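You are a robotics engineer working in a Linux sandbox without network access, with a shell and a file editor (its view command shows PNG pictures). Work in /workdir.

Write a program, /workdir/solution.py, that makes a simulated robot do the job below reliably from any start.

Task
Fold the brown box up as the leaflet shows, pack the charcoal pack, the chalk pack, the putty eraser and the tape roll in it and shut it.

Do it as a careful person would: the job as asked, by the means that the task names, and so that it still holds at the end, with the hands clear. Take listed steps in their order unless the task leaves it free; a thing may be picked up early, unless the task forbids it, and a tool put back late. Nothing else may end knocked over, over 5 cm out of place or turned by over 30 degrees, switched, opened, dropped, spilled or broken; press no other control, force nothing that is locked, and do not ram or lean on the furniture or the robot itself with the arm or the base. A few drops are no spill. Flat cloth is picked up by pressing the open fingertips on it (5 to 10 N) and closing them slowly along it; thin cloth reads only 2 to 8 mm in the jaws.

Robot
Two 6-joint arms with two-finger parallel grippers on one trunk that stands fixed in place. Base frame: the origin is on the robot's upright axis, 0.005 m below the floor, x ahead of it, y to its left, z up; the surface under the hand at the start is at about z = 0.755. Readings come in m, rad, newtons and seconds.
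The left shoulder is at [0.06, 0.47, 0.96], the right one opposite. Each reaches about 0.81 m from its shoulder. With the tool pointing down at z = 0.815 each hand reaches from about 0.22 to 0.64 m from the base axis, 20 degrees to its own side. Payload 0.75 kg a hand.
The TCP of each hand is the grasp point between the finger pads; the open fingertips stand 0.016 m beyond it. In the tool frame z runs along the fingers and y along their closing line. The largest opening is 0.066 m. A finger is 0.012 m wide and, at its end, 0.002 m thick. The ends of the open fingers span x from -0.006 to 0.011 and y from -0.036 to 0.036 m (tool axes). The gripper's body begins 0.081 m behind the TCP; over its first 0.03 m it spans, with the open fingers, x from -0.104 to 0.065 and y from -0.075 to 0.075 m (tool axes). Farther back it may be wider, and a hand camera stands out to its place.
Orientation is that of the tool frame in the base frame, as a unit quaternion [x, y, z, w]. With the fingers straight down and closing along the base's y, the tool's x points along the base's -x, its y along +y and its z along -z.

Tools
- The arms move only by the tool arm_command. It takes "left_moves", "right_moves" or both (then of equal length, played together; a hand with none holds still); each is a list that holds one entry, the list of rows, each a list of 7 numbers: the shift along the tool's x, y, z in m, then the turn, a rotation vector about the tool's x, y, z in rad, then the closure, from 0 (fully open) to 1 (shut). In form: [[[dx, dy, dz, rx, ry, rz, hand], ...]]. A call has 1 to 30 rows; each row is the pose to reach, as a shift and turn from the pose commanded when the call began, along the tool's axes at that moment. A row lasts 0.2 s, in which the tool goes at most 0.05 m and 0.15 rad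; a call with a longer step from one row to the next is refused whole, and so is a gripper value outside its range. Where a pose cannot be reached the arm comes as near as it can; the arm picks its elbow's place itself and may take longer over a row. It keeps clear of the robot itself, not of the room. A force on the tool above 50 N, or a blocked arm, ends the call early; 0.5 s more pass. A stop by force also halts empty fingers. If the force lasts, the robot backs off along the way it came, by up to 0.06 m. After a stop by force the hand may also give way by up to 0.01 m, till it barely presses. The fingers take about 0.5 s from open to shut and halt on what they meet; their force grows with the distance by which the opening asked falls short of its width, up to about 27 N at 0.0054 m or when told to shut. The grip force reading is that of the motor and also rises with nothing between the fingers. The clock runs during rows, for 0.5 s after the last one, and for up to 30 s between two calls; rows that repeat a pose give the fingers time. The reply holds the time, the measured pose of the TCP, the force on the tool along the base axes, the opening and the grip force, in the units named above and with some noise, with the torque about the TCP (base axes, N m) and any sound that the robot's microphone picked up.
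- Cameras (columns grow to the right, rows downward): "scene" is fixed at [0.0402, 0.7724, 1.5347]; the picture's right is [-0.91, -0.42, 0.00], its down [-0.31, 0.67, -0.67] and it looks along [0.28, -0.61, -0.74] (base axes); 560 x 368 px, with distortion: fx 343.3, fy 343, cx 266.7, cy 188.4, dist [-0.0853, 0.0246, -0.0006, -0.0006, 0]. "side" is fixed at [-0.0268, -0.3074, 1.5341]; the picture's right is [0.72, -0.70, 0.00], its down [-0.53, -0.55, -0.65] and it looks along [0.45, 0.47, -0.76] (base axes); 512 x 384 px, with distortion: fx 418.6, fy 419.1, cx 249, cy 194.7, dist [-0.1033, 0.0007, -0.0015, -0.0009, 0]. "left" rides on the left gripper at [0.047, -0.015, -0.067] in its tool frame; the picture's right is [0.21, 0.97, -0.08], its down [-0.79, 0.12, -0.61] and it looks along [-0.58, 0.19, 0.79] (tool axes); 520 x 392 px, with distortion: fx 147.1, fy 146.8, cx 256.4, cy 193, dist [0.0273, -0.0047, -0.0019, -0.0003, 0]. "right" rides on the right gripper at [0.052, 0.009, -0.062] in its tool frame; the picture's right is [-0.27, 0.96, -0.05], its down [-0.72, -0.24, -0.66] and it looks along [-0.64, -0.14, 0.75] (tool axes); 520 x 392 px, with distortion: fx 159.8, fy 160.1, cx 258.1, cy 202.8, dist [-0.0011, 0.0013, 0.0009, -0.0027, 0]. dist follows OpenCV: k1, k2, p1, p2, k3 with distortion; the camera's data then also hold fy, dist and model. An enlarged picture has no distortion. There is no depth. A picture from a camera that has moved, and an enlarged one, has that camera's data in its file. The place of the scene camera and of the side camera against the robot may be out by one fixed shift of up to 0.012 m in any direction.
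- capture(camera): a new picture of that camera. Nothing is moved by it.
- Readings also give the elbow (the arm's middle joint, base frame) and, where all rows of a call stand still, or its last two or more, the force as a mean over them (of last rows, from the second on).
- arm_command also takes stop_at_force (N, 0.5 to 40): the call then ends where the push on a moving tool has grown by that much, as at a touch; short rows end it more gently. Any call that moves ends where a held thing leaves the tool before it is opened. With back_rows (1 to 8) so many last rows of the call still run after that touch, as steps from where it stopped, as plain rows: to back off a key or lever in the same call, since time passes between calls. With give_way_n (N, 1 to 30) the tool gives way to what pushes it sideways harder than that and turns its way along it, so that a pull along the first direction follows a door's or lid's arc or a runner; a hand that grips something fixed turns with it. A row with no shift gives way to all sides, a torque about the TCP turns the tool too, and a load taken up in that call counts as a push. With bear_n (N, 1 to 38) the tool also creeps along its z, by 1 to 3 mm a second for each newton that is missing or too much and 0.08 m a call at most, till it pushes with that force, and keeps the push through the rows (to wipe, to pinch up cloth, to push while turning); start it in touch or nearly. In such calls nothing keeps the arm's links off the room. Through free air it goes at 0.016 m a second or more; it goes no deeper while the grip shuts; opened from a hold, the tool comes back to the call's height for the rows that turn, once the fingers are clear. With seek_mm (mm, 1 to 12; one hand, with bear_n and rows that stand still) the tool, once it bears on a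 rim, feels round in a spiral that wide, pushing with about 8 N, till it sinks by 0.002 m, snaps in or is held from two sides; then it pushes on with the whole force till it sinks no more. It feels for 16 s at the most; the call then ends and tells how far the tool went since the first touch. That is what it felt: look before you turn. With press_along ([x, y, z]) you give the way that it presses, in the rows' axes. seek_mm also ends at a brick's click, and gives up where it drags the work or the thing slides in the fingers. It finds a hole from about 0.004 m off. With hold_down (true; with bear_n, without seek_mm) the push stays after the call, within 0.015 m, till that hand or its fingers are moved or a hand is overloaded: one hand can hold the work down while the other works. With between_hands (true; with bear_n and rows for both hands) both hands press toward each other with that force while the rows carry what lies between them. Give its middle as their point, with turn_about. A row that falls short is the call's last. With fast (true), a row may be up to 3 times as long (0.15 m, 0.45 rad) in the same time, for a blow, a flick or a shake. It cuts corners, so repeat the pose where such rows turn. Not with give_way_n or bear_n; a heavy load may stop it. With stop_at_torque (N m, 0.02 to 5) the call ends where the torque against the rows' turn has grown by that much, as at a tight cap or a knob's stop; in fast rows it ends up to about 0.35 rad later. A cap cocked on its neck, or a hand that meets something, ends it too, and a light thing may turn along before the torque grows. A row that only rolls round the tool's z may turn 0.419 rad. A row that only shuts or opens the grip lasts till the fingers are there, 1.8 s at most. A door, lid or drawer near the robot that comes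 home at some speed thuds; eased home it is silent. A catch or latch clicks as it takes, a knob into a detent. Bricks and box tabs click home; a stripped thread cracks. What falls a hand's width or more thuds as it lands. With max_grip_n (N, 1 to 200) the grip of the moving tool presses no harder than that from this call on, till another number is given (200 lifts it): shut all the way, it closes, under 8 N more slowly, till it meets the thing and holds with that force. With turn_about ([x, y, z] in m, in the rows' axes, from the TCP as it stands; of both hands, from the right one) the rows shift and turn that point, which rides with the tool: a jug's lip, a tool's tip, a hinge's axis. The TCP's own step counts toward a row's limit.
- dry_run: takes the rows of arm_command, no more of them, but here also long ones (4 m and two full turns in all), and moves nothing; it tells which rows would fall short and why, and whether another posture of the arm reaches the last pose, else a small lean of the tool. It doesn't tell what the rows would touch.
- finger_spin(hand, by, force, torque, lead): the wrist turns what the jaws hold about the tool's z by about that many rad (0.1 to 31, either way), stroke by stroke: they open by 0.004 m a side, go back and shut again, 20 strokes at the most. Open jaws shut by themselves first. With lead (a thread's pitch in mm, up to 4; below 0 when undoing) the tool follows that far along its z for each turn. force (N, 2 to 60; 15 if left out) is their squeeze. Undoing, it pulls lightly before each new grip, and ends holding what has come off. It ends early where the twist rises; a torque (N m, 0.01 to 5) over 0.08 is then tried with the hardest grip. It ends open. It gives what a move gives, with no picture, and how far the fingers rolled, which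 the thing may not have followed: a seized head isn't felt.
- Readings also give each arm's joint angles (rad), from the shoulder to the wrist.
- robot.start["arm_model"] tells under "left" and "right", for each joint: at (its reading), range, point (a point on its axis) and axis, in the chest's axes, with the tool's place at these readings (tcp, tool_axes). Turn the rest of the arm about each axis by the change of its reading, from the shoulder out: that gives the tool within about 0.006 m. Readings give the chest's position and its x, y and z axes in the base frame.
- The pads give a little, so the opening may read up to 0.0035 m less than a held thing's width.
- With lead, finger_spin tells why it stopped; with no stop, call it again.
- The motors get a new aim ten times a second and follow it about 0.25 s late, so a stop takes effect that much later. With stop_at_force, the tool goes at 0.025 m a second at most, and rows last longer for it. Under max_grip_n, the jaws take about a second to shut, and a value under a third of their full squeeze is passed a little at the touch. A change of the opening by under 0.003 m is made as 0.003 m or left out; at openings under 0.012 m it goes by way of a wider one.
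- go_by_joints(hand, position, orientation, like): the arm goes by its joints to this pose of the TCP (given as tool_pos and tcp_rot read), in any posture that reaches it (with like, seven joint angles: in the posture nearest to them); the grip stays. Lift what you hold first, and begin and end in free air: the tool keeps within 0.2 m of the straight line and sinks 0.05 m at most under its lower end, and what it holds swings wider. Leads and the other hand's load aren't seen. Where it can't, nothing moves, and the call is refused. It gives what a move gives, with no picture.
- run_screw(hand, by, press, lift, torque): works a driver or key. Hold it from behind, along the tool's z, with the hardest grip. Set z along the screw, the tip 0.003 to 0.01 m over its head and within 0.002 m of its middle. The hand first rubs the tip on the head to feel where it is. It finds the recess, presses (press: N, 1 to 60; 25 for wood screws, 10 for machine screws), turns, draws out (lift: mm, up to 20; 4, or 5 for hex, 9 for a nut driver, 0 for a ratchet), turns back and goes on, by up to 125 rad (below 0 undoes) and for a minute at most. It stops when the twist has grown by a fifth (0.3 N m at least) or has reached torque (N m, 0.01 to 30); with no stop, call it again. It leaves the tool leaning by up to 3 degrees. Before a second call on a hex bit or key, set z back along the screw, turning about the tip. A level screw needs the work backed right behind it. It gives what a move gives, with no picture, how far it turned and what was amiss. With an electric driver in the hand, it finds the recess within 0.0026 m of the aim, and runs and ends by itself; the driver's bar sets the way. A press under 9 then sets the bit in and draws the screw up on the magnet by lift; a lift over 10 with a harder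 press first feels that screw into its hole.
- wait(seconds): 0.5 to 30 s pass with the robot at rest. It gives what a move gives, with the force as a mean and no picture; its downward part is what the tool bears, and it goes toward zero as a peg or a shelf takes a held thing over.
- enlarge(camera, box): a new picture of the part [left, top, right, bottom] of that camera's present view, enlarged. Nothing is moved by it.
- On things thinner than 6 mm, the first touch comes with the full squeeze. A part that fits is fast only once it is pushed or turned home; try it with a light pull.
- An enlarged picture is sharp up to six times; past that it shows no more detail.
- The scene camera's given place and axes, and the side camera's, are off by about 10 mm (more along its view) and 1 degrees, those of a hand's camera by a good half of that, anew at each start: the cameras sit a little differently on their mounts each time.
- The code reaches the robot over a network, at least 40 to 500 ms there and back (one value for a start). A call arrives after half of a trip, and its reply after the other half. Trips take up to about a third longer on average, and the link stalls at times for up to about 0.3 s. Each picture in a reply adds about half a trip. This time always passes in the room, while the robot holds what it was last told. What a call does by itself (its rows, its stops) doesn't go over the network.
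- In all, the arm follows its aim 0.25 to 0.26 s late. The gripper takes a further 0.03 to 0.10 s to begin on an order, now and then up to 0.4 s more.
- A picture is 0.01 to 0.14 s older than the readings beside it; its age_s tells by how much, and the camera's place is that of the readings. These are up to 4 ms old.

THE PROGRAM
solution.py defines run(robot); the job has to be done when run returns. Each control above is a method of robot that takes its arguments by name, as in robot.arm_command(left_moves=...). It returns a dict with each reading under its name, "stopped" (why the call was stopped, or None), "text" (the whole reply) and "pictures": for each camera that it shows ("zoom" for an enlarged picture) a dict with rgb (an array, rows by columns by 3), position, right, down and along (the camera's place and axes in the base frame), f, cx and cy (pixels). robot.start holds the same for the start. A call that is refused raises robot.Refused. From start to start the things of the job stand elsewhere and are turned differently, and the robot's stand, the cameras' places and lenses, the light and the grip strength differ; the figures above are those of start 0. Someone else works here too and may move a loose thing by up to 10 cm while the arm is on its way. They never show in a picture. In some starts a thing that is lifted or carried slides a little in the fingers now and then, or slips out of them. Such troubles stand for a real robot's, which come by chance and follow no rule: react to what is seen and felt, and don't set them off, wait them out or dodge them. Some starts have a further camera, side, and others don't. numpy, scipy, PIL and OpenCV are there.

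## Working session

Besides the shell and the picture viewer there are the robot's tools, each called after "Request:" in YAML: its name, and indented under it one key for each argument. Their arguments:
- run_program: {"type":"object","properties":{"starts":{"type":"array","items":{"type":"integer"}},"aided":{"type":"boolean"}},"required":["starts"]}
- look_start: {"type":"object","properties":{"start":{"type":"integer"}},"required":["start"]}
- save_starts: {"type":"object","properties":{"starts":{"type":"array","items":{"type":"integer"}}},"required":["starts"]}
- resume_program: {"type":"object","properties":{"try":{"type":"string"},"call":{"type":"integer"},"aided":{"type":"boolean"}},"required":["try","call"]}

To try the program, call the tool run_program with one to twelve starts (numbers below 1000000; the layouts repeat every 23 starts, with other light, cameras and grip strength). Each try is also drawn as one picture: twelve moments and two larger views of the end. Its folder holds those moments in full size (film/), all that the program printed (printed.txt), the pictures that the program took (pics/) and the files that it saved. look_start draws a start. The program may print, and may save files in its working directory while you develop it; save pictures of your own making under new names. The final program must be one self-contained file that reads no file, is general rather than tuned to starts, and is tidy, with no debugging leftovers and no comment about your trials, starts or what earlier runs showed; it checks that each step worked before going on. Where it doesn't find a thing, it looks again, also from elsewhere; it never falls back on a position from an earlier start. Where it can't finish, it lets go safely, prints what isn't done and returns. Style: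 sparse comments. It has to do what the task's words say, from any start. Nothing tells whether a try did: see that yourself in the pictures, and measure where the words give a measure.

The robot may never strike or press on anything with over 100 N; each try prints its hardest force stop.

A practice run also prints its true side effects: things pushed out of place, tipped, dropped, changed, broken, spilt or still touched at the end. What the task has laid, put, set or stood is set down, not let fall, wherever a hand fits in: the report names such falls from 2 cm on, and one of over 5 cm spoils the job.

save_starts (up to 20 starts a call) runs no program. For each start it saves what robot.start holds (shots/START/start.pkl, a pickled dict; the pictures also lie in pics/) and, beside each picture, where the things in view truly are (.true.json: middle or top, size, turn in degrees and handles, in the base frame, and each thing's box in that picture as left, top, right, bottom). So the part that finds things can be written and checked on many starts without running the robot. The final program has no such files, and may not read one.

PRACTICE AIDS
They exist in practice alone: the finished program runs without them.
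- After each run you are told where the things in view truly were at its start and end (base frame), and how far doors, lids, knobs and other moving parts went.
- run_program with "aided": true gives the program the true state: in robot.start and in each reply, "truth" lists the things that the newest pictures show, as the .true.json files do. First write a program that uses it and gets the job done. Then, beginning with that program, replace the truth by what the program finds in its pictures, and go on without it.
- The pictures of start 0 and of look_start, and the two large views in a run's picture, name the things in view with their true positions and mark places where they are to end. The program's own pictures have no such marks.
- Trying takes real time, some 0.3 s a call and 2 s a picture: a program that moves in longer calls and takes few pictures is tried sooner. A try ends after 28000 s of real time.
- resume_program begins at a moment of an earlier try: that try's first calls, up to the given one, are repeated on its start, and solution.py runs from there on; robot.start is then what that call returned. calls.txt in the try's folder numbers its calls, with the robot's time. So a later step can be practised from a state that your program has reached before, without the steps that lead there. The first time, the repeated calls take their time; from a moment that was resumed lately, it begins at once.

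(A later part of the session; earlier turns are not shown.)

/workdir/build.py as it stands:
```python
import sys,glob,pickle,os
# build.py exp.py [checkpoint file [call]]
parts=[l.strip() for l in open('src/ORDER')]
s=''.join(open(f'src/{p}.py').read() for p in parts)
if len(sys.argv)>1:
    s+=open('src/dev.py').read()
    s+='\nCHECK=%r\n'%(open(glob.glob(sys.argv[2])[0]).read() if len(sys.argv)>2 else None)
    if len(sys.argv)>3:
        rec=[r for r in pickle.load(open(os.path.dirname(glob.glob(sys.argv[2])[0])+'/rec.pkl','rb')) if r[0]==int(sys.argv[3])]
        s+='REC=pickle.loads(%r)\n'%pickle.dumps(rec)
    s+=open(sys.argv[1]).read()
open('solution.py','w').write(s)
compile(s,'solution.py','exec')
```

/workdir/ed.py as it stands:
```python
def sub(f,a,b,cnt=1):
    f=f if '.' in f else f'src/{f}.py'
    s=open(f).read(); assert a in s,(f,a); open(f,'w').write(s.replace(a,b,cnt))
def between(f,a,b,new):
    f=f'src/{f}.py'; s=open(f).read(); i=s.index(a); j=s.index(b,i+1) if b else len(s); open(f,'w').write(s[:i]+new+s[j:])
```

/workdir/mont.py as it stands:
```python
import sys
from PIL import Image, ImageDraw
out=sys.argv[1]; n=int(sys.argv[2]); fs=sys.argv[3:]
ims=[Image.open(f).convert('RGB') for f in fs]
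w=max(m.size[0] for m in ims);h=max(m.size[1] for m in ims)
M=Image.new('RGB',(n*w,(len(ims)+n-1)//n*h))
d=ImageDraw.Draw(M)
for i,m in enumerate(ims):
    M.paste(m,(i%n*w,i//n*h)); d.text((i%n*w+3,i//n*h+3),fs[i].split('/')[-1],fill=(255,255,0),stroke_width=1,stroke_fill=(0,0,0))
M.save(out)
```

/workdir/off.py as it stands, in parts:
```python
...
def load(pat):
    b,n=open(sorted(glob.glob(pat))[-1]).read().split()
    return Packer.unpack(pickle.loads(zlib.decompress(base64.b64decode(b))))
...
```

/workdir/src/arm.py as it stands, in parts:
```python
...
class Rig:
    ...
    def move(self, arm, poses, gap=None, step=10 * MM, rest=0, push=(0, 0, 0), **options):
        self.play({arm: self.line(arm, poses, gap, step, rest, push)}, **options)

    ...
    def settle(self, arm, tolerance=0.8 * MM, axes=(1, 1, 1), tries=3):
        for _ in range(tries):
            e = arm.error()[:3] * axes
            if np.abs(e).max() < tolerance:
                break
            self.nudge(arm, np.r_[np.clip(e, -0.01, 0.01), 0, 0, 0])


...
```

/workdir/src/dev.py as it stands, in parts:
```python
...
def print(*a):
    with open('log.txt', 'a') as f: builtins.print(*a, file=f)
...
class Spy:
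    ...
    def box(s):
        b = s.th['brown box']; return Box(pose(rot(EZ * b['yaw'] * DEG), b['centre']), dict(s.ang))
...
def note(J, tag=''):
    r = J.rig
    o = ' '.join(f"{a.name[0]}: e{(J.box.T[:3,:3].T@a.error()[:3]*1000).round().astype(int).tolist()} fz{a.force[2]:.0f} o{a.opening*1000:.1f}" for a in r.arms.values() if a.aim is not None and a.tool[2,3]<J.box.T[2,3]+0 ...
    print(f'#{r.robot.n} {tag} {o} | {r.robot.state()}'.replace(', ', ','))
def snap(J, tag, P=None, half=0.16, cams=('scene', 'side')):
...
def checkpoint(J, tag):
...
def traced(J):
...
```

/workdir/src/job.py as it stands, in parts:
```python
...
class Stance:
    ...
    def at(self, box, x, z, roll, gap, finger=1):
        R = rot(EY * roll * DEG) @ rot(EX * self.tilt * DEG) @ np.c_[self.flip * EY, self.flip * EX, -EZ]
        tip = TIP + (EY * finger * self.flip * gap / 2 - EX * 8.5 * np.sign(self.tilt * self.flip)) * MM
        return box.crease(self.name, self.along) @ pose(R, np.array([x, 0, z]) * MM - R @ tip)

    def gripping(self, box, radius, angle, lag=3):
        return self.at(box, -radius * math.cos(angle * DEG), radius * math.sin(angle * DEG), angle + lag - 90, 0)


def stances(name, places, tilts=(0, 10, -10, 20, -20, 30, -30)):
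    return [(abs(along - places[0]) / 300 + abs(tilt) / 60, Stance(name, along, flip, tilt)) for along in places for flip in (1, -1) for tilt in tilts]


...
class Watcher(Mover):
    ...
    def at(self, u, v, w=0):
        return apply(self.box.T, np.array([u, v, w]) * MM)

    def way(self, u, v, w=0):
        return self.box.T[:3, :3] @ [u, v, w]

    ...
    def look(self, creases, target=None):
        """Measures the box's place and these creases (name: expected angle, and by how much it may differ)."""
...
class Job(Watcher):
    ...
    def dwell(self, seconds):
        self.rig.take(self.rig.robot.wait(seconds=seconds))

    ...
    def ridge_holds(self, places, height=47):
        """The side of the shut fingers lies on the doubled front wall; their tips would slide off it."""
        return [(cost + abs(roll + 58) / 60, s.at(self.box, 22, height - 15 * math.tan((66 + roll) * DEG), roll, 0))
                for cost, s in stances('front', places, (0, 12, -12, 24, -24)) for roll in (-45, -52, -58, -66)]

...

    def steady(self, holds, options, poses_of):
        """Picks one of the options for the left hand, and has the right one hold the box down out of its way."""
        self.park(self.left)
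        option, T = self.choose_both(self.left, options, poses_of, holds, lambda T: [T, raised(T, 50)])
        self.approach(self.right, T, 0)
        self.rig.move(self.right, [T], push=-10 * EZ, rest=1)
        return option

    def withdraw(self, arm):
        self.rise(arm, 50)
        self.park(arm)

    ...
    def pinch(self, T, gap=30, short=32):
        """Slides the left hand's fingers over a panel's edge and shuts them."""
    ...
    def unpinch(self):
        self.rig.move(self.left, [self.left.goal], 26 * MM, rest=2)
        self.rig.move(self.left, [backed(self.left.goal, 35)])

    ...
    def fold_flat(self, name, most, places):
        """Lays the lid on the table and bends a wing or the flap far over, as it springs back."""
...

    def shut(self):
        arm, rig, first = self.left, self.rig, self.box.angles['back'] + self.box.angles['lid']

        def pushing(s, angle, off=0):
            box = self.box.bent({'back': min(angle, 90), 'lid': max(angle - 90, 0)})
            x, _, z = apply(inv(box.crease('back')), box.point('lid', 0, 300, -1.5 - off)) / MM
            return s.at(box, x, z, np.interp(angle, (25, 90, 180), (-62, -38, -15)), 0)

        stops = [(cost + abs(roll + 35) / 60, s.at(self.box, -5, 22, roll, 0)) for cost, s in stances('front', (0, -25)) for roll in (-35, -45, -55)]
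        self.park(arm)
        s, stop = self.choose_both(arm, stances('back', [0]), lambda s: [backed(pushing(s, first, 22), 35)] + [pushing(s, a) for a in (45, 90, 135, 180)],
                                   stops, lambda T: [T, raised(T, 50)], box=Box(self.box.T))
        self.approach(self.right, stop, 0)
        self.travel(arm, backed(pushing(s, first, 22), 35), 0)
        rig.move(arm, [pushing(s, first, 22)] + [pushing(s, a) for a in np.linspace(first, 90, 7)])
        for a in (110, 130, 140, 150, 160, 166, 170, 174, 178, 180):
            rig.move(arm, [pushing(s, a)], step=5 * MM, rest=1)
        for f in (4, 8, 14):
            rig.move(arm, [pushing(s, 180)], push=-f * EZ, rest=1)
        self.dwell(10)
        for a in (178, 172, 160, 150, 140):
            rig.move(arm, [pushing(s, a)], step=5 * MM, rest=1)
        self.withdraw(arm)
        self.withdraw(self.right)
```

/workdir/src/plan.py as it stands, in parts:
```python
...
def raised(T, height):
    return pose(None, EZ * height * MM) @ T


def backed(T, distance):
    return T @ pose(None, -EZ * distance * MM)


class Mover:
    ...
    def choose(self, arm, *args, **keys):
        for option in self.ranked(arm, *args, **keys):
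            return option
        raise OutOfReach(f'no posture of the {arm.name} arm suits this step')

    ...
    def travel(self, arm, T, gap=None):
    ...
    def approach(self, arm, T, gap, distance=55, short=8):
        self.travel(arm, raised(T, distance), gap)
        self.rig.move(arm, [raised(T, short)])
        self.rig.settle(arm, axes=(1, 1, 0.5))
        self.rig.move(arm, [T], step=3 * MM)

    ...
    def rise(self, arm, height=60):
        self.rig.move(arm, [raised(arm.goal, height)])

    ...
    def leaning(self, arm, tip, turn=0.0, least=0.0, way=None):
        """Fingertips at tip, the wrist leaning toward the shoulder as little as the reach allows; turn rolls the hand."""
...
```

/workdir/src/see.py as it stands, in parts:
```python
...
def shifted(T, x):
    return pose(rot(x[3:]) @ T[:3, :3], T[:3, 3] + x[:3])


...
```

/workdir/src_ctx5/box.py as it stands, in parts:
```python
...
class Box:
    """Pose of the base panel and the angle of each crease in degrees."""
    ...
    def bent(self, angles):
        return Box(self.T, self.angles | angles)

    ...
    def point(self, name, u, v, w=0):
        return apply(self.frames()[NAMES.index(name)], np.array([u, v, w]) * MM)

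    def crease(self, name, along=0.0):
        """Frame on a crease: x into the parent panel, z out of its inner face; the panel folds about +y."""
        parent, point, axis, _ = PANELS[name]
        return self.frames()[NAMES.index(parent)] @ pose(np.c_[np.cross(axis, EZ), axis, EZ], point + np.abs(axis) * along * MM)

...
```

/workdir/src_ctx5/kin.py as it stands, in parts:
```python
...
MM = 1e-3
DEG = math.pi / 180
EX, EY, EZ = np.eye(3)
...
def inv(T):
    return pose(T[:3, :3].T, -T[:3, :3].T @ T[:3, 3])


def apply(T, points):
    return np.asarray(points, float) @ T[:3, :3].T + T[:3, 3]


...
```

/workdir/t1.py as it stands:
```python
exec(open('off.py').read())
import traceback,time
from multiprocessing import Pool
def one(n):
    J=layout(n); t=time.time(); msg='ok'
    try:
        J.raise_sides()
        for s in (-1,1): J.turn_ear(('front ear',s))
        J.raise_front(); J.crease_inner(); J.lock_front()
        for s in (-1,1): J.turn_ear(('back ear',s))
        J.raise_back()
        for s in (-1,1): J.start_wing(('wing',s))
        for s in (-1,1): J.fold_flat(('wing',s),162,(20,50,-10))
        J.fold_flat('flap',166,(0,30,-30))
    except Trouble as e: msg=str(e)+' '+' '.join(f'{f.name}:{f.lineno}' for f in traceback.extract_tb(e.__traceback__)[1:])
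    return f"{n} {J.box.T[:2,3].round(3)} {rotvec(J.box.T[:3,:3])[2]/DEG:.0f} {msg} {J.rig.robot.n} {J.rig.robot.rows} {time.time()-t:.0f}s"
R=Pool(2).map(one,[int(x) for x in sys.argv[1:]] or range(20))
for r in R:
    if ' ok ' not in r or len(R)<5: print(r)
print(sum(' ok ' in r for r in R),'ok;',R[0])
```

```bash
cd /workdir && cat src/see.py off.py; cat logs.sh last.sh ed.py
```

```text
TOUCH_SPREAD = 0.5 * MM


def pick(edges, which):
    return Edges(*(a[which] for a in edges))


def shifted(T, x):
    return pose(rot(x[3:]) @ T[:3, :3], T[:3, 3] + x[:3])


class View(Camera):
    def __init__(self, picture, mount, arm=None, blockers=()):
        super().__init__(picture)
        self.given, self.mount, self.arm, self.blockers = self.T, mount, arm, blockers
        self.q = arm.q.copy() if arm else None
        self.slack = np.zeros(6)
        self.place()

    def place(self):
        self.T = (self.arm.correction(self.q) if self.arm else pose()) @ self.given @ small(self.mount) @ small(self.slack)
        return self.T

    def sees(self, points):
        eye = self.T[:3, 3]
        ways, free = units(points - eye), self.inside(self.project(points))
        for *centre, radius in self.blockers:
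            offset = centre - eye
            if offset @ self.T[:3, 2] > radius:
                free &= ways @ offset < math.sqrt(offset @ offset - radius ** 2)
        return free

    def responses(self, edges, reach):
        """Strength of a card edge at each pixel step along the normals, and whether the colours there suit one."""
        spots = edges.px[:, None] + np.arange(-reach - 5, reach + 6)[None, :, None] * edges.normal[:, None]
        log = sample(self.log, spots)
        red, blue, warmth = log[..., 0], np.exp(log[..., 2]), log[..., 0] - log[..., 2]
        rise = (blue[:, 6:-4] - blue[:, 4:-6]) / np.maximum(blue[:, 7:-3], blue[:, 3:-7])
        cools = np.maximum(warmth[:, :-10], warmth[:, 3:-7]) - warmth[:, 7:-3] > 0.1
        lit = red > math.log(85)
        backed = edges.backed[:, None]
        strength = np.where(backed, np.abs(red[:, 6:-4] - red[:, 4:-6]), rise)
        return strength, lit[:, :-10] & self.inside(spots[:, 5:-5], 4) & (strength > 0.06) & np.where(backed, lit[:, 10:], cools)

    def match(self, edges, reach):
        if len(edges.px) == 0:
            return edges
        g, ok = self.responses(edges, reach)
        ok[:, [0, -1]] = False
        ok[:, 1:-1] &= (g[:, 1:-1] >= g[:, :-2]) & (g[:, 1:-1] > g[:, 2:])
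        score = ok * np.minimum(g, 0.15) * np.exp(-0.5 * (np.arange(-reach, reach + 1) / reach) ** 2)
        i = np.flatnonzero(ok.any(1))
        j = score[i].argmax(1)
        a, b, c = g[i, j - 1], g[i, j], g[i, j + 1]
        shift = j - reach + 0.5 * (a - c) / np.minimum(a - 2 * b + c, -1e-6)
        return pick(edges, i)._replace(px=edges.px[i] + shift[:, None] * edges.normal[i])


def search(view, box, span, turn, step):
    """Tries shifts and turns of the box for the strongest card-to-table contrast along its outline."""
    _, _, P, across, _, backed = box.rims(view.T[:3, 3], slice(None, None, 6))
    centre = box.T[:3, 3]
    P, across = P[~backed] - centre, across[~backed] * max(0.7 * step, 3 * MM)
    xs, ys = (np.arange(-round(s / step), round(s / step) + 1) * step for s in span)
    shifts = np.stack(np.meshgrid(xs, ys, [0.0]), -1).reshape(-1, 1, 3)
    warmth, best = view.log[..., 0] - view.log[..., 2], (-1.0, box)
    for yaw in np.arange(-round(turn / step / 4), round(turn / step / 4) + 1) * step * 4:
        px = view.project(np.vstack([P - across, P + across]) @ rot(EZ * yaw).T + centre + shifts)
        inner, outer = np.split(np.where(view.inside(px), sample(warmth, px), np.nan), 2, 1)
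        score = np.nan_to_num(np.clip((inner - outer) / 0.15, -1, 1)).mean(1)
        if score.max() > best[0]:
            best = score.max(), Box(shifted(box.T, np.r_[shifts[score.argmax(), 0], 0, 0, yaw]), box.angles)
    return best


def adjust(views, matches, shape, unknowns, reach, touches=(), rounds=3):
    """Gauss-Newton on matched edge points. unknowns: (array, spread) pairs on which shape() and the views' places depend."""
    sigma = np.concatenate([s for _, s in unknowns])
    starts = np.cumsum([0] + [len(s) for _, s in unknowns])

    def twists(place, arrays):
        base, out = np.linalg.inv(place()), np.zeros(place().shape[:-2] + (6, len(sigma)))
        for (x, _), first in zip(unknowns, starts):
            for k in range(len(x) if any(x is a for a in arrays) else 0):
                x[k] += 1e-6
                D = place() @ base / 1e-6
                x[k] -= 1e-6
                out[..., first + k] = np.concatenate([D[..., :3, 3], D[..., [2, 0, 1], [1, 2, 0]]], -1)
        place()
        return out

    owned = [[v.slack, v.mount] + ([v.arm.offsets] if v.arm else []) for v in views]
    shaping = [x for x, _ in unknowns if not any(x is a for own in owned for a in own)]
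    for _ in range(rounds):
        H = np.diag(sigma ** -2.0)
        b = np.concatenate([x for x, _ in unknowns]) / sigma ** 2
        frames, moves = shape().frames(), twists(lambda: shape().frames(), shaping)
        for view, own, m in zip(views, owned, matches):
            if len(m.px) < 8:
                continue
            P = placed(frames[m.part], m.local)
            px = view.project(P)
            r = np.sum((px - m.px) * m.normal, 1)
            g = np.stack([np.sum((view.project(P + 1e-6 * e) - px) * m.normal, 1) for e in np.eye(3)], 1) / 1e-6
            J = np.einsum('ni,nik->nk', np.c_[g, np.cross(P, g)], (moves - twists(view.place, own))[m.part])
            w = np.where(m.backed, 0.25, 1) / (1 + (4 * r / reach) ** 2) / max(4, min(reach, 10) ** 2 / 2)
            H += J.T @ (J * w[:, None])
            b += J.T @ (w * r)
        for arm, q, read in touches:
            P = apply(arm.correction(q), read)
            J = np.r_[EZ, np.cross(P, EZ)] @ (twists(lambda: arm.correction(q), [arm.offsets]) - moves[0]) / TOUCH_SPREAD
            H += np.outer(J, J)
            b += J * (P[2] - frames[0, 2, 3] - HALF_CARD) / TOUCH_SPREAD
        for (x, _), step in zip(unknowns, np.split(np.linalg.solve(H, b), starts[1:-1])):
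            x -= step
        for view in views:
            view.place()


def outline(view, box):
    edges = box.contour(view)
    return pick(edges, ~edges.backed)


def lone_match(view, box):
    """Finds the flat blank's outline in one picture whose place is only roughly known."""
    _, seen = search(view, box, (0.08, 0.08), 10 * DEG, 8 * MM)
    move = np.zeros(6)

    def shape():
        return Box(shifted(seen.T, move))

    for reach in (14, 9, 6, 4):
        match = view.match(outline(view, shape()), reach)
        adjust([view], [match], shape, [(move, np.array([.015, .015, .015, .05, .05, .05]))], reach)
    match = view.match(outline(view, shape()), 2)
    return pick(match, slice(None if len(match.px) > 60 else 0))


def calibrate(views, box, touches=()):
    """Fits joint offsets, camera mounts and the blank's pose to all pictures and touches of the flat blank."""
    move = np.zeros(6)

    def shape():
        return Box(shifted(box.T, move))

    unknowns = [(move, np.array([.04, .04, .012, 1e-6, 1e-6, .1]))]
    for v in views:
        if v.arm:
            unknowns += [(v.slack, np.repeat([0.6 * MM, 0.004], 3)), (v.mount, np.repeat([4 * MM, 0.007], 3)),
                         (v.arm.offsets, np.array([.01, .01, .012, .03, .03, .04]))]
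        else:
            unknowns += [(v.mount, np.array([.008, .008, .014, .014, .014, .014]))]
    unknowns = list({id(x): (x, s) for x, s in unknowns}.values())
    if not touches:
        matches = [lone_match(v, box) for v in views]
        for reach in (200, 30, 8):
            adjust(views, matches, shape, unknowns, reach)
    for reach in (6, 4, 3):
        adjust(views, [v.match(outline(v, shape()), reach) for v in views], shape, unknowns, reach, touches)
    return shape()


def carried_by(name):
    def above(n):
        return n is not None and (n == name or above(PANELS[n][0]))
    return np.array([above(n) for n in NAMES])


CARRIED = {name: carried_by(name) for name in NAMES}


def support(views, box, chosen):
    """How well the pictures bear out the chosen edge points: about +1 for each that is found, less for the others."""
    total = 0.0
    for view in views:
        edges = box.contour(view, chosen)
        if len(edges.px):
            g, ok = view.responses(edges, 1)
            total += np.sum(((np.minimum(g, 0.2) * ok).max(1) / 0.2 - 0.15) * np.where(edges.backed, 0.5, 1))
    return total


def scan(views, box, name, spread):
    chosen = np.flatnonzero(CARRIED[name][EDGE_PANEL])
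    chosen = chosen[::1 + len(chosen) // 120]
    steps = np.arange(-3 * spread, 3 * spread + 1, 0.8 if name in ('back', 'lid') else 2.5)
    options = [(box.bent({name: box.angles[name] + d}), (d / spread) ** 2) for d in steps if -8 < box.angles[name] + d < 175]
    return max(options, key=lambda o: support(views, o[0], chosen) - o[1])[0]


def refine(views, box, creases, reaches, drift=(8 * MM, 0.05), trusted=slice(None)):
    """Fits the box's place on the table and the named creases (name: spread in degrees) to the pictures."""
    move, bend = np.zeros(3), np.zeros(len(creases))

    def shape():
        return Box(shifted(box.T, np.r_[move[:2], 0, 0, 0, move[2]]), box.angles | {k: box.angles[k] + d / DEG for k, d in zip(creases, bend)})

    unknowns = [(move, np.array(drift)[[0, 0, 1]]), (bend, np.array(list(creases.values())) * DEG)]
    unknowns += [(v.slack, np.repeat([0.6 * MM, 0.004] if v.arm else [0.4 * MM, 0.0005], 3)) for v in views]
    for reach in reaches:
        edges = [shape().contour(v, trusted) for v in views]
        adjust(views, [v.match(pick(e, ~e.backed | (reach < 5)), reach) for v, e in zip(views, edges)], shape, unknowns, reach)
    return shape()


def agreement(views, box, chosen=slice(None)):
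    """The share of the outline in sight that the pictures show where the box is thought to be."""
    found = expected = 0
    for view in views:
        edges = box.contour(view, chosen)
        edges = pick(edges, ~edges.backed & view.sees(placed(box.frames()[edges.part], edges.local)))
        found, expected = found + len(view.match(edges, 2).px), expected + len(edges.px)
    return found / max(expected, 30)


def track(views, box, creases):
    trusted = ~np.any([CARRIED[k] for k in creases] + [np.zeros(len(NAMES))], 0)[EDGE_PANEL]
    guesses = [box] + [search(v, box, (0.024, 0.024), 8 * DEG, 6 * MM)[1] for v in views[:1]]
    found = max((refine(views, g, {}, (12, 7, 4), trusted=trusted) for g in guesses), key=lambda b: agreement(views, b, trusted))
    if agreement(views, found, trusted) < 0.5:
        guesses = [search(v, box, (0.12, 0.12), 40 * DEG, 10 * MM)[1] for v in views]
        found = max([found] + [refine(views, g, {}, (12, 7, 4), trusted=trusted) for g in guesses], key=lambda b: agreement(views, b, trusted))
    for name, spread in creases.items():
        found = scan(views, found, name, spread)
    return refine(views, found, creases, (6, 4, 3), (3 * MM, 0.02))
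# offline helpers: load a checkpoint without the robot
import pickle, json, glob, os, sys
exec(''.join(open(f'/workdir/src/{p.strip()}.py').read() for p in open('/workdir/src/ORDER')))
import builtins
_p=print
exec(open('/workdir/src/dev.py').read())
print=builtins.print
np.set_printoptions(suppress=True, linewidth=200, precision=3)
def load(pat):
    b,n=open(sorted(glob.glob(pat))[-1]).read().split()
    return Packer.unpack(pickle.loads(zlib.decompress(base64.b64decode(b))))
class Fake:
    """perfect robot for planning tests"""
    class Refused(Exception): pass
    def __init__(s,J): s.J=J; s.n=0; s.rows=0; s.last={}
    def state(s): return ''
    def reply(s):
        s.n+=1; r={'text':'click','stopped':None}
        for a in s.J.rig.arms.values():
            q=(a.aim-a.offsets) if a.aim is not None else a.q; T=a.kin.forward(q); n=a.name
            r[n+'_tcp_rot']=Rotation.from_matrix(T[:3,:3]).as_quat(); r[n+'_tool_pos']=T[:3,3]; r[n+'_joint angles']=np.insert(q,2,0)
            r[n+'_opening']=s.opening(a); r[n+'_ft_force']=[0,0,0]; r[n+'_grip_force']=0
        s.last=r
        return r
    def opening(s,a):
        f=sys._getframe()
        while f:
            if f.f_code.co_name in ('lever','pry'): return a.gap+0.008
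            f=f.f_back
        return max(a.gap,0.0025)
    def arm_command(s,**k):
        s.rows+=len((k.get('left_moves') or k.get('right_moves'))[0]); return s.reply()
    def wait(s,**k): return s.reply()
    def go_by_joints(s,**k): return s.reply()
def offline(pat):
    J=load(pat); J.rig.robot=Fake(J); Job.look=fake_look
    return J
def show(J,arm,tag=''):
    T=inv(J.box.T)@arm.goal
    print(tag,arm.name,'tip',np.round(apply(T,TIP)*1000),'z',T[:3,2].round(2),'x',T[:3,0].round(2),'q',arm.aim.round(2),'clear',round(J.clearance_test(arm,True)(arm.aim,arm.gap)*1000))
def verbose():
    ap=Mover.approach
    def f(J,arm,*a,**k): ap(J,arm,*a,**k); show(J,arm,sys._getframe(1).f_code.co_name)
    Mover.approach=f

def fake_look(J,creases,target=None):
    global track
    keep=track; track=lambda v,b,c:b; Job.snapshot=lambda *a:None; Job.overviews=lambda *a:[]
    try: real_look(J,creases,target)
    finally: track=keep
def layout(n):
    s=pickle.load(open(f'/workdir/shots/{n}/start.pkl','rb')); th={}
    for f in glob.glob(f'/workdir/shots/{n}/pics/*.true.json'):
        for t in json.load(open(f))['things']: th[t['name']]=t
    class R: start=s
    J=Job(R); J.rig.robot=Fake(J); Job.look=fake_look; d=pickle.load(open('/workdir/layouts.pkl','rb'))[n]
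    J.box=Box(d['T']); J.board=Thing(*d['board']); J.edge=d['edge']; J.rig.robot.th=th
    b=th['brown box']; J.frame=d['T']@inv(pose(rot(EZ*b['yaw']*DEG),b['centre'])); true_things(J)
    J.wake(); J.park(J.right); J.park(J.left)
    return J
def why(J,arm,poses,gap=FULL_GAP,**k):
    c=J.clearance_test(arm,True,**k); out=[]
    for T in poses:
        q=arm.kin.inverse(T)
        out.append('none' if q is None else f"m{arm.kin.margin(T):.2f}(j{np.argmin(np.minimum(q-arm.kin.low,arm.kin.high-q))}) c{c(q,gap)*1000:.0f}")
    return ' | '.join(out)
n=$(ls -d /workdir/runs/*/ | sort | tail -1 | sed 's/.*runs.\([0-9]*\)_.*/\1/'); for d in /workdir/runs/${n}_*; do echo "== $(basename $d)"; grep -E "${1:-.}" $d/log.txt | tail -n ${2:-200} | cut -c1-${3:-200}; done
d=$(ls -d /workdir/runs/*/ | sort | tail -1); tail -n ${2:-200} $d/log.txt | cut -c1-300; ls $d/s[0-9]*.png >/dev/null 2>&1 && python3 /workdir/mont.py /workdir/v/a.png ${1:-3} $d/s[0-9]*.png; true
def sub(f,a,b,cnt=1):
    f=f if '.' in f else f'src/{f}.py'
    s=open(f).read(); assert a in s,(f,a); open(f,'w').write(s.replace(a,b,cnt))
def between(f,a,b,new):
    f=f'src/{f}.py'; s=open(f).read(); i=s.index(a); j=s.index(b,i+1) if b else len(s); open(f,'w').write(s[:i]+new+s[j:])
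```

```bash
cd /workdir && ls runs | tail -5; ls runs/052*; cat runs/052*/log.txt | cut -c1-170; python3 -c "
import json
for t in json.load(open('shots/0/pics/000_scene.true.json')) if False else []: print(t)
"; ls shots/0 shots/0/pics
```

```text
048_start0
049_start0
050_start0
051_start0
052_start0
calls.txt
ck_end.txt
film
film.png
log.txt
pics
printed.txt
rec.pkl
s632_end_scene.png
s633_end_side.png
solution.py
#607 shut:14 l e[2,-2,1] g15 [-9.5,102.5,206.2] F[-15,7,0] o0.0 box [393,115,757] 1 t0 front=89 top=86 inner=93 lid=6 flap=98 s-=90 fe-=90 w-=97 w+=98
#608 shut:16 l e[1,-1,0] g14 [-8.6,47.2,198.0] F[-15,9,-1] o0.0 box [395,117,773] -1 t10 lid=9
#609 shut:16 l e[2,0,-1] g15 [-8.7,-1.9,172.2] F[-18,12,0] o0.0 box [398,116,783] -2 t16 lid=32
#610 shut:16 l e[0,1,-1] g15 [-6.9,-23.0,153.2] F[-19,14,-1] o0.0 box [400,115,786] -3 t18 lid=46
#611 shut:16 l e[0,-1,-1] g15 [-7.4,-38.0,130.3] F[-18,15,1] o0.0 box [400,116,787] -3 t18 lid=60
#612 shut:16 l e[0,-1,-2] g15 [-7.6,-50.0,106.3] F[-20,17,0] o0.0 box [404,111,756] -5 t0 lid=67
#613 shut:16 l e[1,0,-3] g15 [-7.9,-55.4,91.5] F[-12,11,4] o0.0 box [404,111,756] -5 t0 lid=73
#614 shut:16 l e[0,0,-1] g16 [-7.6,-57.8,79.0] F[-18,16,2] o0.0 box [404,111,756] -5 t0 lid=78
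#615 shut:16 l e[1,0,-1] g15 [-8.0,-59.7,68.5] F[-19,17,3] o0.0 box [404,112,756] -5 t0 lid=82
#616 shut:16 l e[0,1,0] g15 [-7.6,-62.1,56.5] F[-20,19,2] o0.0 box [404,112,756] -5 t0 lid=86
#617 shut:16 l e[1,1,-2] g15 [-8.3,-62.1,52.4] F[-16,15,4] o0.0 box [404,112,756] -5 t0 lid=88
#618 shut:18 l e[1,0,2] g16 [-7.7,-60.5,48.0] F[-7,6,3] o0.0 box [404,112,756] -5 t0 lid=90
#619 shut:18 l e[2,-3,7] g15 [-9.2,-58.0,43.4] F[2,-2,4] o0.0 box [404,112,756] -5 t0 lid=91
#620 shut:18 l e[2,-4,8] g15 [-8.7,-57.2,42.3] F[1,0,9] o0.0 box [404,112,756] -5 t0 s+=89
#622 shut:21 l e[5,-1,0] g15 [-12.4,-59.7,55.7] F[2,-3,-6] o0.0 box [404,112,756] -5 t0 lid=88
#623 shut:21 l e[3,-1,-2] g15 [-10.5,-57.8,74.7] F[23,-19,-4] o0.0 box [404,112,756] -5 t0 lid=84
#624 shut:21 l e[3,-1,-1] g15 [-9.9,-49.3,105.4] F[19,-15,-4] o0.0 box [404,112,756] -5 t0 lid=74
#625 shut:21 l e[1,-2,-1] g15 [-8.4,-36.8,130.6] F[20,-16,-3] o0.0 box [404,112,756] -5 t0 lid=66
#626 shut:21 l e[3,-2,-2] g15 [-10.5,-20.6,153.9] F[20,-15,-2] o0.0 box [404,112,756] -5 t0 lid=61
CHECKPOINT end call 633
shots/0:
pics
start.pkl

shots/0/pics:
000_left.json
000_left.png
000_left.true.json
000_right.json
000_right.png
000_right.true.json
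000_scene.json
000_scene.png
000_scene.true.json
000_side.json
000_side.png
000_side.true.json
```

```bash
cd /workdir && python3 -c "
import json,glob
th={}
for f in glob.glob('shots/0/pics/*.true.json'):
    for t in json.load(open(f))['things']: th[t['name']]=t
for t in th.values(): print(json.dumps(t)[:330])
"; ls pics v | head -60
```

```text
{"name": "brown box", "centre": [0.468, 0.219, 0.756], "size": [0.183, 0.193, 0.003], "yaw": 13.0, "tilt": 0, "foot_top_z": [0.755, 0.758], "box": [219, 141, 292, 199]}
{"name": "charcoal pack", "centre": [0.326, -0.111, 0.771], "size": [0.108, 0.035, 0.017], "yaw": 107.0, "tilt": 0, "foot_top_z": [0.762, 0.78], "box": [68, 57, 145, 83]}
{"name": "brown box inside", "top": [0.468, 0.221, 0.758], "size": [0.156, 0.156], "yaw": 13.0}
{"name": "chalk pack", "centre": [0.409, -0.101, 0.771], "size": [0.088, 0.041, 0.017], "yaw": 160.0, "tilt": 0, "foot_top_z": [0.762, 0.779], "box": [108, 93, 143, 142]}
{"name": "putty eraser", "centre": [0.484, -0.08, 0.771], "size": [0.041, 0.032, 0.017], "yaw": 111.0, "tilt": 0, "foot_top_z": [0.762, 0.779], "box": [128, 145, 153, 160]}
{"name": "tape roll", "centre": [0.576, -0.013, 0.771], "size": [0.05, 0.05, 0.018], "yaw": -128.0, "tilt": 0, "foot_top_z": [0.762, 0.78]}
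{"name": "narrow green board", "centre": [0.447, -0.073, 0.758], "size": [0.111, 0.343, 0.007], "yaw": 108.0, "tilt": 0, "foot_top_z": [0.755, 0.762], "box": [65, 38, 175, 166]}
{"name": "red drape", "centre": [0.419, -0.323, 0.773], "corners": [[0.342, -0.379, 0.772], [0.51, -0.407, 0.767], [0.514, -0.273, 0.782], [0.425, -0.226, 0.755]], "top_z": 0.815, "own_corners": [[0.386, -0.309, 0.755], [0.342, -0.379, 0.772], [0.495, -0.379, 0.755], [0.438, -0.234, 0.755]], "lies_open": 0.28, "box": [-20, 34, 7
{"name": "brown box left side", "centre": [0.357, 0.193, 0.756], "moves": "turns", "axis": [-0.23, 0.97, 0.0], "pivot": [0.379, 0.198, 0.756], "now": 0.0, "shut_open": [90.0, 0.0], "box": [218, 123, 295, 145]}
{"name": "brown box left front ear", "centre": [0.386, 0.074, 0.756], "handles": [[0.4, 0.055, 0.756]], "moves": "turns", "axis": [-0.97, -0.23, 0.0], "pivot": [0.378, 0.102, 0.756], "now": -0.0, "shut_open": [90.0, 0.0], "box": [195, 122, 220, 140]}
{"name": "brown box left back ear", "centre": [0.33, 0.308, 0.756], "handles": [[0.334, 0.329, 0.756]], "moves": "turns", "axis": [0.97, 0.23, 0.0], "pivot": [0.335, 0.283, 0.756], "now": 0.0, "shut_open": [90.0, 0.0], "box": [291, 128, 314, 145]}
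{"name": "brown box inner wall", "centre": [0.508, 0.053, 0.756], "handles": [[0.511, 0.04, 0.756]], "moves": "turns", "axis": [-0.97, -0.23, 0.0], "pivot": [0.503, 0.075, 0.756], "now": 0.0, "shut_open": [90.0, 0.0], "box": [182, 141, 208, 195]}
{"name": "brown box front wall", "centre": [0.496, 0.103, 0.756], "moves": "turns", "axis": [-0.97, -0.23, 0.0], "pivot": [0.491, 0.125, 0.756], "now": -0.0, "shut_open": [90.0, 0.0], "box": [201, 139, 224, 197]}
{"name": "brown box wall top", "centre": [0.502, 0.078, 0.756], "moves": "turns", "axis": [-0.97, -0.23, 0.0], "pivot": [0.501, 0.082, 0.756], "now": -0.0, "shut_open": [90.0, 0.0], "box": [199, 141, 210, 195]}
{"name": "brown box back wall", "centre": [0.44, 0.335, 0.756], "moves": "turns", "axis": [0.97, 0.23, 0.0], "pivot": [0.446, 0.313, 0.756], "now": -0.0, "shut_open": [90.0, 0.0], "box": [281, 145, 309, 199]}
{"name": "brown box left lid wing", "centre": [0.311, 0.425, 0.756], "handles": [[0.298, 0.432, 0.756]], "moves": "turns", "axis": [-0.23, 0.97, 0.0], "pivot": [0.329, 0.426, 0.756], "now": 0.0, "shut_open": [90.0, 0.0], "box": [310, 134, 373, 151]}
pics:

v:
a.png
b.png
m_scene0.png
m_scene1.png
m_side0.png
m_side1.png
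```

View /workdir/runs/052_start0/film.png

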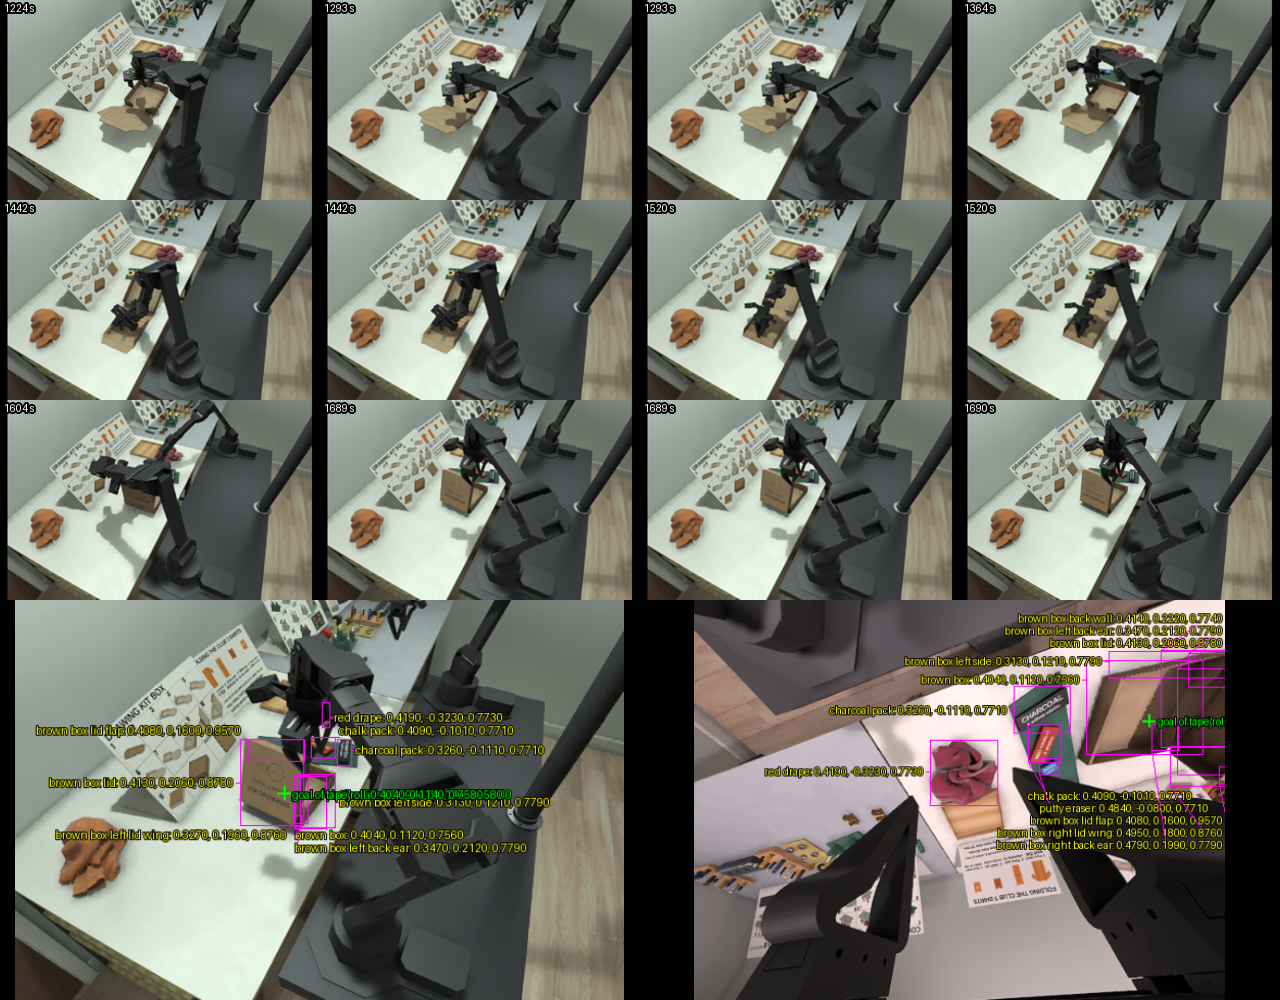

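```bash
cd /workdir && cp -r src src_ctx6
cat > /tmp/p.py <<'E'
from ed import *
between('job','    def shut(self):',None,'''    def fold_flap(self):
        """The flap is bent only a little past square: its spring is what will hold the lid shut."""
        def path(option):
            s, lead = option
            poses = [s.gripping(self.box, 22, self.box.angles['flap'], lead)] + [s.gripping(self.box, 22, a, 6) for a in (56, 80, 98)]
            return [backed(poses[0], 32)] + poses

        options = [(cost + abs(lead - 10) / 60, (s, lead)) for cost, s in stances('flap', (0, 30, -30)) for lead in (0, 10, 20, 30)]
        poses = path(self.choose(self.left, options, path, 10 * MM))
        self.pinch(poses[1])
        self.rig.move(self.left, poses[2:], step=5 * MM)
        self.dwell(5)
        self.rig.move(self.left, poses[3:1:-1], step=5 * MM)
        self.unpinch()
        self.look({'back': (self.box.angles['back'], 4), 'flap': (self.keeps * 100, 10)})

    def ajar(self, opening, flap=None):
        """The box with its lid this many degrees short of shut."""
        return self.box.bent({'back': min(180 - opening, 90), 'lid': max(90 - opening, 0), 'flap': flap or self.box.angles['flap']})

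    def on_lid(self, s, opening, off=0):
        place = self.ajar(opening).point('lid', 0, np.interp(opening, (40, 110), (255, 300)), -1.5 - off)
        x, _, z = apply(inv(self.box.crease('back')), place) / MM
        return s.at(self.box, x, z, np.interp(opening, (25, 90, 155), (-25, -38, -62)), 0)

    def on_flap(self, s, roll, opening, flap, off=0):
        """The lower fingertip lies on the flap; once the flap is square, the upper one covers the lid."""
        x, _, z = apply(inv(self.box.crease('front')), self.ajar(opening, flap).point('flap', 0, 347, -1.5 - off)) / MM
        gap = np.interp(flap, (75, 95), (0, 27 / math.sin((opening - roll) * DEG)))
        return s.at(self.box, x, z, roll, gap, -1), gap * MM

    def shut(self):
        rig, left, right = self.rig, self.left, self.right
        first, rest = 180 - self.box.angles['back'] - self.box.angles['lid'], self.box.angles['flap']
        stages = [(25, rest, 25), (25, rest, 6), (23, rest + 5), (22, 80), (19, 95), (15, 104), (11, 101), (8.5, 99)]

        def pushing(s):
            return [backed(self.on_lid(s, first, 22), 35), self.on_lid(s, first, 22)] + [self.on_lid(s, a) for a in np.linspace(first, 25, 12)]

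        def backing(option):
            s, roll = option
            return [s.at(self.box, x, z, roll, 0) for x, z in ((-22, 75), (-22, 36), (-1.5, 36))]

        poses = pushing(self.steady(self.ridge_holds((0, -30)), stances('back', [0]), pushing, Box(self.box.T)))
        self.travel(left, poses[0], 0)
        rig.move(left, poses[1:-1])
        self.box = self.ajar(25)
        rig.move(right, [backed(right.goal, 60)])
        rig.move(left, poses[-1:])
        options = [(cost + abs(roll + 45) / 60, (s, roll)) for cost, s in stances('front', (0, -20)) for roll in (-45, -52, -60)]
        grip = self.choose(right, options, lambda g: [self.on_flap(*g, *stage)[0] for stage in stages[:3]], 0)
        poses, gaps = zip(*[self.on_flap(*grip, *stage) for stage in stages])
        self.travel(right, poses[0], 0)
        rig.move(right, poses[1:2])
        rig.settle(right)
        rig.move(right, poses[2:3], step=3 * MM)
        self.rise(left, 40)
        options = [(cost + abs(roll + 40) / 60, (s, roll)) for cost, s in stances('back', [grip[0].along]) for roll in (-30, -40, -50)]
        behind = backing(self.choose(left, options, backing, 0))
        self.travel(left, behind[0], 0)
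        rig.move(left, behind[1:2])
        rig.settle(left)
        rig.move(left, behind[2:], step=3 * MM, push=self.way(0, -2))
        for i in range(3, 8):
            rig.move(right, poses[i:i + 1], gaps[i:i + 1], step=2 * MM, push=self.way(0, 4))
        rig.move(right, [shifted(poses[-1], np.r_[self.way(0, -40, 10) * MM, 0, 0, 0])], step=3 * MM)
        self.box = self.ajar(9, 95)
        self.withdraw(right)
        rig.move(left, behind[1::-1])
        self.press_lid()

    def press_lid(self):
        arm, spot = self.left, self.at(0, -62, 46.5)
        T = self.choose(arm, [(abs(turn) / 900, self.leaning(arm, spot, turn)) for turn in (0, 90, -90)], lambda T: [raised(T, 70), T], 0)
        self.approach(arm, T, 0, 70, 40)
        for force in (6, 12):
            self.rig.move(arm, [T], push=-force * EZ, rest=1)
        self.dwell(10)
        self.box = self.ajar(0, 88)
        self.withdraw(arm)
''')
sub('job','''    def steady(self, holds, options, poses_of):''','''    def steady(self, holds, options, poses_of, box=None):''')
sub('job','''holds, lambda T: [T, raised(T, 50)])
        self.approach(self.right, T, 0)''','''holds, lambda T: [T, raised(T, 50)], box=box)
        self.approach(self.right, T, 0)''')
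sub('t1.py',"J.fold_flat('flap',166,(0,30,-30))","J.fold_flap(); J.things={}; J.shut()")
E
PYTHONPATH=. python3 /tmp/p.py && time python3 t1.py
```

```text
20 ok; 0 [0.395 0.115] 0 ok 330 3356 5s
real	0m57.517s
user	1m43.751s
sys	0m0.184s
```

```bash
cd /workdir && cat > src/e3.py <<'E'
def experiment(J,rig,L,R,spy):
    J.fold_flap(); checkpoint(J,'flap')
    play=Rig.play
    def f(s,tracks,**k):
        import sys
        play(s,tracks,**k)
        fr=sys._getframe(2)
        if fr.f_code.co_name=='shut': snap(J,'m',J.at(0,0,60),0.16,('side',))
    Rig.play=f
    traced(J)
    J.shut(); J.dwell(30); snap(J,'end',J.at(0,0,50),0.16); note(J)
E
python3 build.py src/e3.py 'runs/051_start0/ck_wings2.txt'
```

```text
(no output)
```

Request:
resume_program:
  try: "051_start0"
  call: 580
  aided: true

```text
start 0: the program ran to its end; ended at 1703 s after 63 calls; force stops 0; side effects: none; picture: runs/053_start0/film.png
truly, at the start (base frame, m): brown box middle [0.468, 0.219, 0.756], turned 13.0 degrees; charcoal pack middle [0.326, -0.111, 0.771], turned 107.0 degrees; brown box inside top [0.468, 0.221, 0.758], turned 13.0 degrees; chalk pack middle [0.409, -0.101, 0.771], turned 160.0 degrees; putty eraser middle [0.484, -0.08, 0.771], turned 111.0 degrees; tape roll middle [0.576, -0.013, 0.771], turned -128.0 degrees; narrow green board middle [0.447, -0.073, 0.758], turned 108.0 degrees; red drape middle [0.419, -0.323, 0.773], its own corners [[0.386, -0.309, 0.755], [0.342, -0.379, 0.772], [0.495, -0.379, 0.755], [0.438, -0.234, 0.755]], 28% lying open; brown box left side middle [0.357, 0.193, 0.756], turned to 0.0 degrees (shut 90.0, open 0.0); brown box left front ear middle [0.386, 0.074, 0.756], turned to -0.0 degrees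 (shut 90.0, open 0.0); brown box left back ear middle [0.33, 0.308, 0.756], turned to 0.0 degrees (shut 90.0, open 0.0); brown box inner wall middle [0.508, 0.053, 0.756], turned to 0.0 degrees (shut 90.0, open 0.0); brown box front wall middle [0.496, 0.103, 0.756], turned to -0.0 degrees (shut 90.0, open 0.0); brown box wall top middle [0.502, 0.078, 0.756], turned to -0.0 degrees (shut 90.0, open 0.0); brown box back wall middle [0.44, 0.335, 0.756], turned to -0.0 degrees (shut 90.0, open 0.0); brown box left lid wing middle [0.311, 0.425, 0.756], turned to 0.0 degrees (shut 90.0, open 0.0)
truly, at the end (base frame, m): brown box middle [0.366, 0.065, 0.756], turned 15.0 degrees; charcoal pack middle [0.326, -0.112, 0.771], turned 107.0 degrees; brown box inside top [0.365, 0.067, 0.758], turned 15.0 degrees; chalk pack middle [0.409, -0.101, 0.771], turned 160.0 degrees; putty eraser middle [0.485, -0.081, 0.771], turned 111.0 degrees; tape roll middle [0.576, -0.015, 0.771], turned -128.0 degrees; brown box lid flap middle [0.352, 0.114, 0.979], turned to 20.6 degrees (shut 90.0, open 0.0); brown box lid middle [0.341, 0.155, 0.879], turned to 56.2 degrees (shut 90.0, open 0.0); brown box left lid wing middle [0.264, 0.116, 0.876], turned to 96.9 degrees (shut 90.0, open 0.0); brown box right lid wing middle [0.428, 0.16, 0.876], turned to 97.8 degrees (shut 90.0, open 0.0); brown box back wall middle [0.337, 0.172, 0.774], turned to 53.4 degrees (shut 90.0, open 0.0); brown box left back ear middle [0.277, 0.139, 0.779], turned to 87.6 degrees (shut 90.0, open 0.0); red drape middle [0.419, -0.323, 0.773], its own corners [[0.386, -0.309, 0.755], [0.342, -0.379, 0.772], [0.495, -0.379, 0.755], [0.438, -0.234, 0.755]], 28% lying open; brown box right back ear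 middle [0.405, 0.173, 0.779], turned to 88.1 degrees (shut 90.0, open 0.0); brown box left side middle [0.277, 0.041, 0.779], turned to 89.7 degrees (shut 90.0, open 0.0); brown box wall top middle [0.39, -0.025, 0.801], turned to 87.5 degrees (shut 90.0, open 0.0)
truly, parts that move: brown box left side turns from 90 (shut) to 0 (open) degrees: 0 at the start, 0 to 89.8 on the way, 89.7 at the end; brown box left front ear turns from 90 (shut) to 0 (open) degrees: -0 at the start, -0 to 89.8 on the way, 89.6 at the end; brown box left back ear turns from 90 (shut) to 0 (open) degrees: 0 at the start, 0 to 90 on the way, 87.6 at the end; brown box inner wall turns from 90 (shut) to 0 (open) degrees: 0 at the start, 0 to 92.6 on the way, 91.6 at the end; brown box front wall turns from 90 (shut) to 0 (open) degrees: -0 at the start, -0 to 90.6 on the way, 89.4 at the end; brown box wall top turns from 90 (shut) to 0 (open) degrees: -0 at the start, -0 to 87.6 on the way, 87.5 at the end; brown box back wall turns from 90 (shut) to 0 (open) degrees: -0 at the start, -0 to 90.6 on the way, 53.4 at the end; brown box left lid wing turns from 90 (shut) to 0 (open) degrees: 0 at the start, 0 to 162.1 on the way, 96.9 at the end
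```

```bash
cd /workdir && ./last.sh 4
```

```text
#595 LOOK [400,119] 0 d[1,-2] a0.87 back=28(+0) flap=59(-0)
CHECKPOINT flap call 595
#603 steady:5 r e[-2,-1,-1] g21 [2.3,-73.7,45.6] F[7,6,14] o0.0 box [392,119,756] 0 t0 front=91 top=88 inner=92 back=28 s-=90 be-=87 w-=97 s+=90 be+=87
#606 shut:14 l e[1,1,-1] g21 [-0.7,5.6,114.8] F[-10,10,2] o0.0 box [392,119,756] 0 t0 back=91 lid=52 flap=59 w+=98
#607 shut:16 r e[0,-1,1] g22 [-0.5,-124.3,76.0] F[11,10,-10] o0.0 box [391,113,756] 0 t0 
#608 shut:17 l e[1,0,-1] g21 [-0.6,-5.8,95.5] F[-12,11,3] o0.0 box [391,113,756] 0 t0 lid=62
#610 shut:22 r e[-1,-2,-2] g22 [1.0,-90.4,117.2] F[-11,-12,3] o0.0 box [391,113,756] 0 t0 
#611 shut:23 r e[-2,1,1] g21 [2.1,-93.6,114.3] F[13,14,-6] o0.0 box [391,113,756] 0 t0 
#612 shut:23 r e[0,0,0] g22 [-0.1,-92.0,115.1] F[15,13,-6] o0.0 box [391,113,756] 0 t0 flap=61
#613 shut:24 r e[1,0,1] g22 [-1.0,-89.6,101.1] F[-7,-9,4] o0.0 box [391,120,756] 0 t0 lid=67 flap=62
#617 shut:29 l e[2,-2,1] g21 [-1.8,120.6,35.2] F[3,0,6] o0.0 box [391,120,756] 0 t0 be-=90 be+=90
#618 shut:30 l e[0,0,0] g21 [-0.1,118.0,36.2] F[-11,4,4] o0.0 box [391,120,756] 0 t0 
#619 shut:31 l e[1,5,-2] g22 [-1.0,92.6,37.7] F[-11,9,6] o0.0 box [391,113,756] 0 t0 lid=66 flap=82
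#620 shut:33 r e[16,-14,-2] g0 [-16.6,-69.4,99.1] F[-10,-12,3] o8.3 box [389,94,757] 0 t0 back=67 lid=38 be-=88
#621 shut:33 r e[16,-13,-2] g0 [-16.6,-59.1,95.2] F[-10,-13,3] o30.2 box [389,94,757] 0 t0 
#622 shut:33 r e[17,-14,-2] g0 [-16.9,-56.9,82.0] F[-11,-11,5] o30.2 box [389,94,757] 0 t0 
#623 shut:33 r e[17,-12,-1] g0 [-17.2,-60.7,69.4] F[1,2,6] o33.2 box [389,94,757] 0 t0 
#624 shut:33 r e[17,-12,1] g0 [-17.8,-61.8,60.4] F[-2,-3,5] o33.2 box [389,94,757] 0 t0 
#625 shut:34 r e[2,-1,0] g0 [-2.1,-112.7,70.7] F[11,12,-8] o33.2 box [389,94,757] 0 t0 
#628 shut:37 l e[-1,2,-1] g21 [1.6,116.7,76.1] F[-2,0,-9] o0.0 box [389,94,756] 0 t0 back=49 flap=59
#636 press_lid:5 l e[0,2,-4] g21 [0.7,-64.0,50.0] F[4,-5,12] o0.0 box [367,66,756] 15 t0 back=91 lid=87 flap=29
#637 press_lid:5 l e[0,1,-2] g21 [0.6,-63.1,48.1] F[2,-1,15] o0.0 box [367,66,756] 15 t0 lid=89 flap=13
#643   | box [366,65,756] 15 t0 back=53 lid=56 flap=21 be+=88
CHECKPOINT end call 643
```

```bash
cd /workdir && python3 mont.py v/a.png 3 runs/053_start0/s{608,613,617,619,620,621}*side.png 2>&1; ls runs/053_start0/s*.png | xargs -n1 basename | tr '\n' ' '
```

```text
Traceback (most recent call last):
  File "/workdir/mont.py", line 4, in <module>
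    ims=[Image.open(f).convert('RGB') for f in fs]
         ~~~~~~~~~~^^^
FileNotFoundError: [Errno 2] No such file or directory: 'runs/053_start0/s608*side.png'
s642_end_scene.png s643_end_side.png 
```

```bash
cd /workdir && ls runs/053_start0/film; sed -n '605,625p' runs/053_start0/calls.txt | cut -c1-150
```

```text
00_1224s.png
01_1293s.png
02_1293s.png
03_1364s.png
04_1442s.png
05_1442s.png
06_1520s.png
07_1520s.png
08_1602s.png
09_1701s.png
10_1701s.png
11_1703s.png
605 1569.8 s arm_command
606 1574.5 s arm_command
607 1576.9 s arm_command
608 1578.4 s arm_command
609 1581.7 s arm_command
610 1583.1 s arm_command
611 1584.5 s arm_command
612 1585.8 s arm_command
613 1587.8 s arm_command
614 1589.8 s arm_command
615 1596.8 s arm_command
616 1599.7 s arm_command
617 1601.5 s arm_command
618 1603.0 s arm_command
619 1605.3 s arm_command
620 1607.1 s arm_command
621 1609.3 s arm_command
622 1611.7 s arm_command
623 1614.0 s arm_command
624 1615.8 s arm_command
625 1619.6 s arm_command
```

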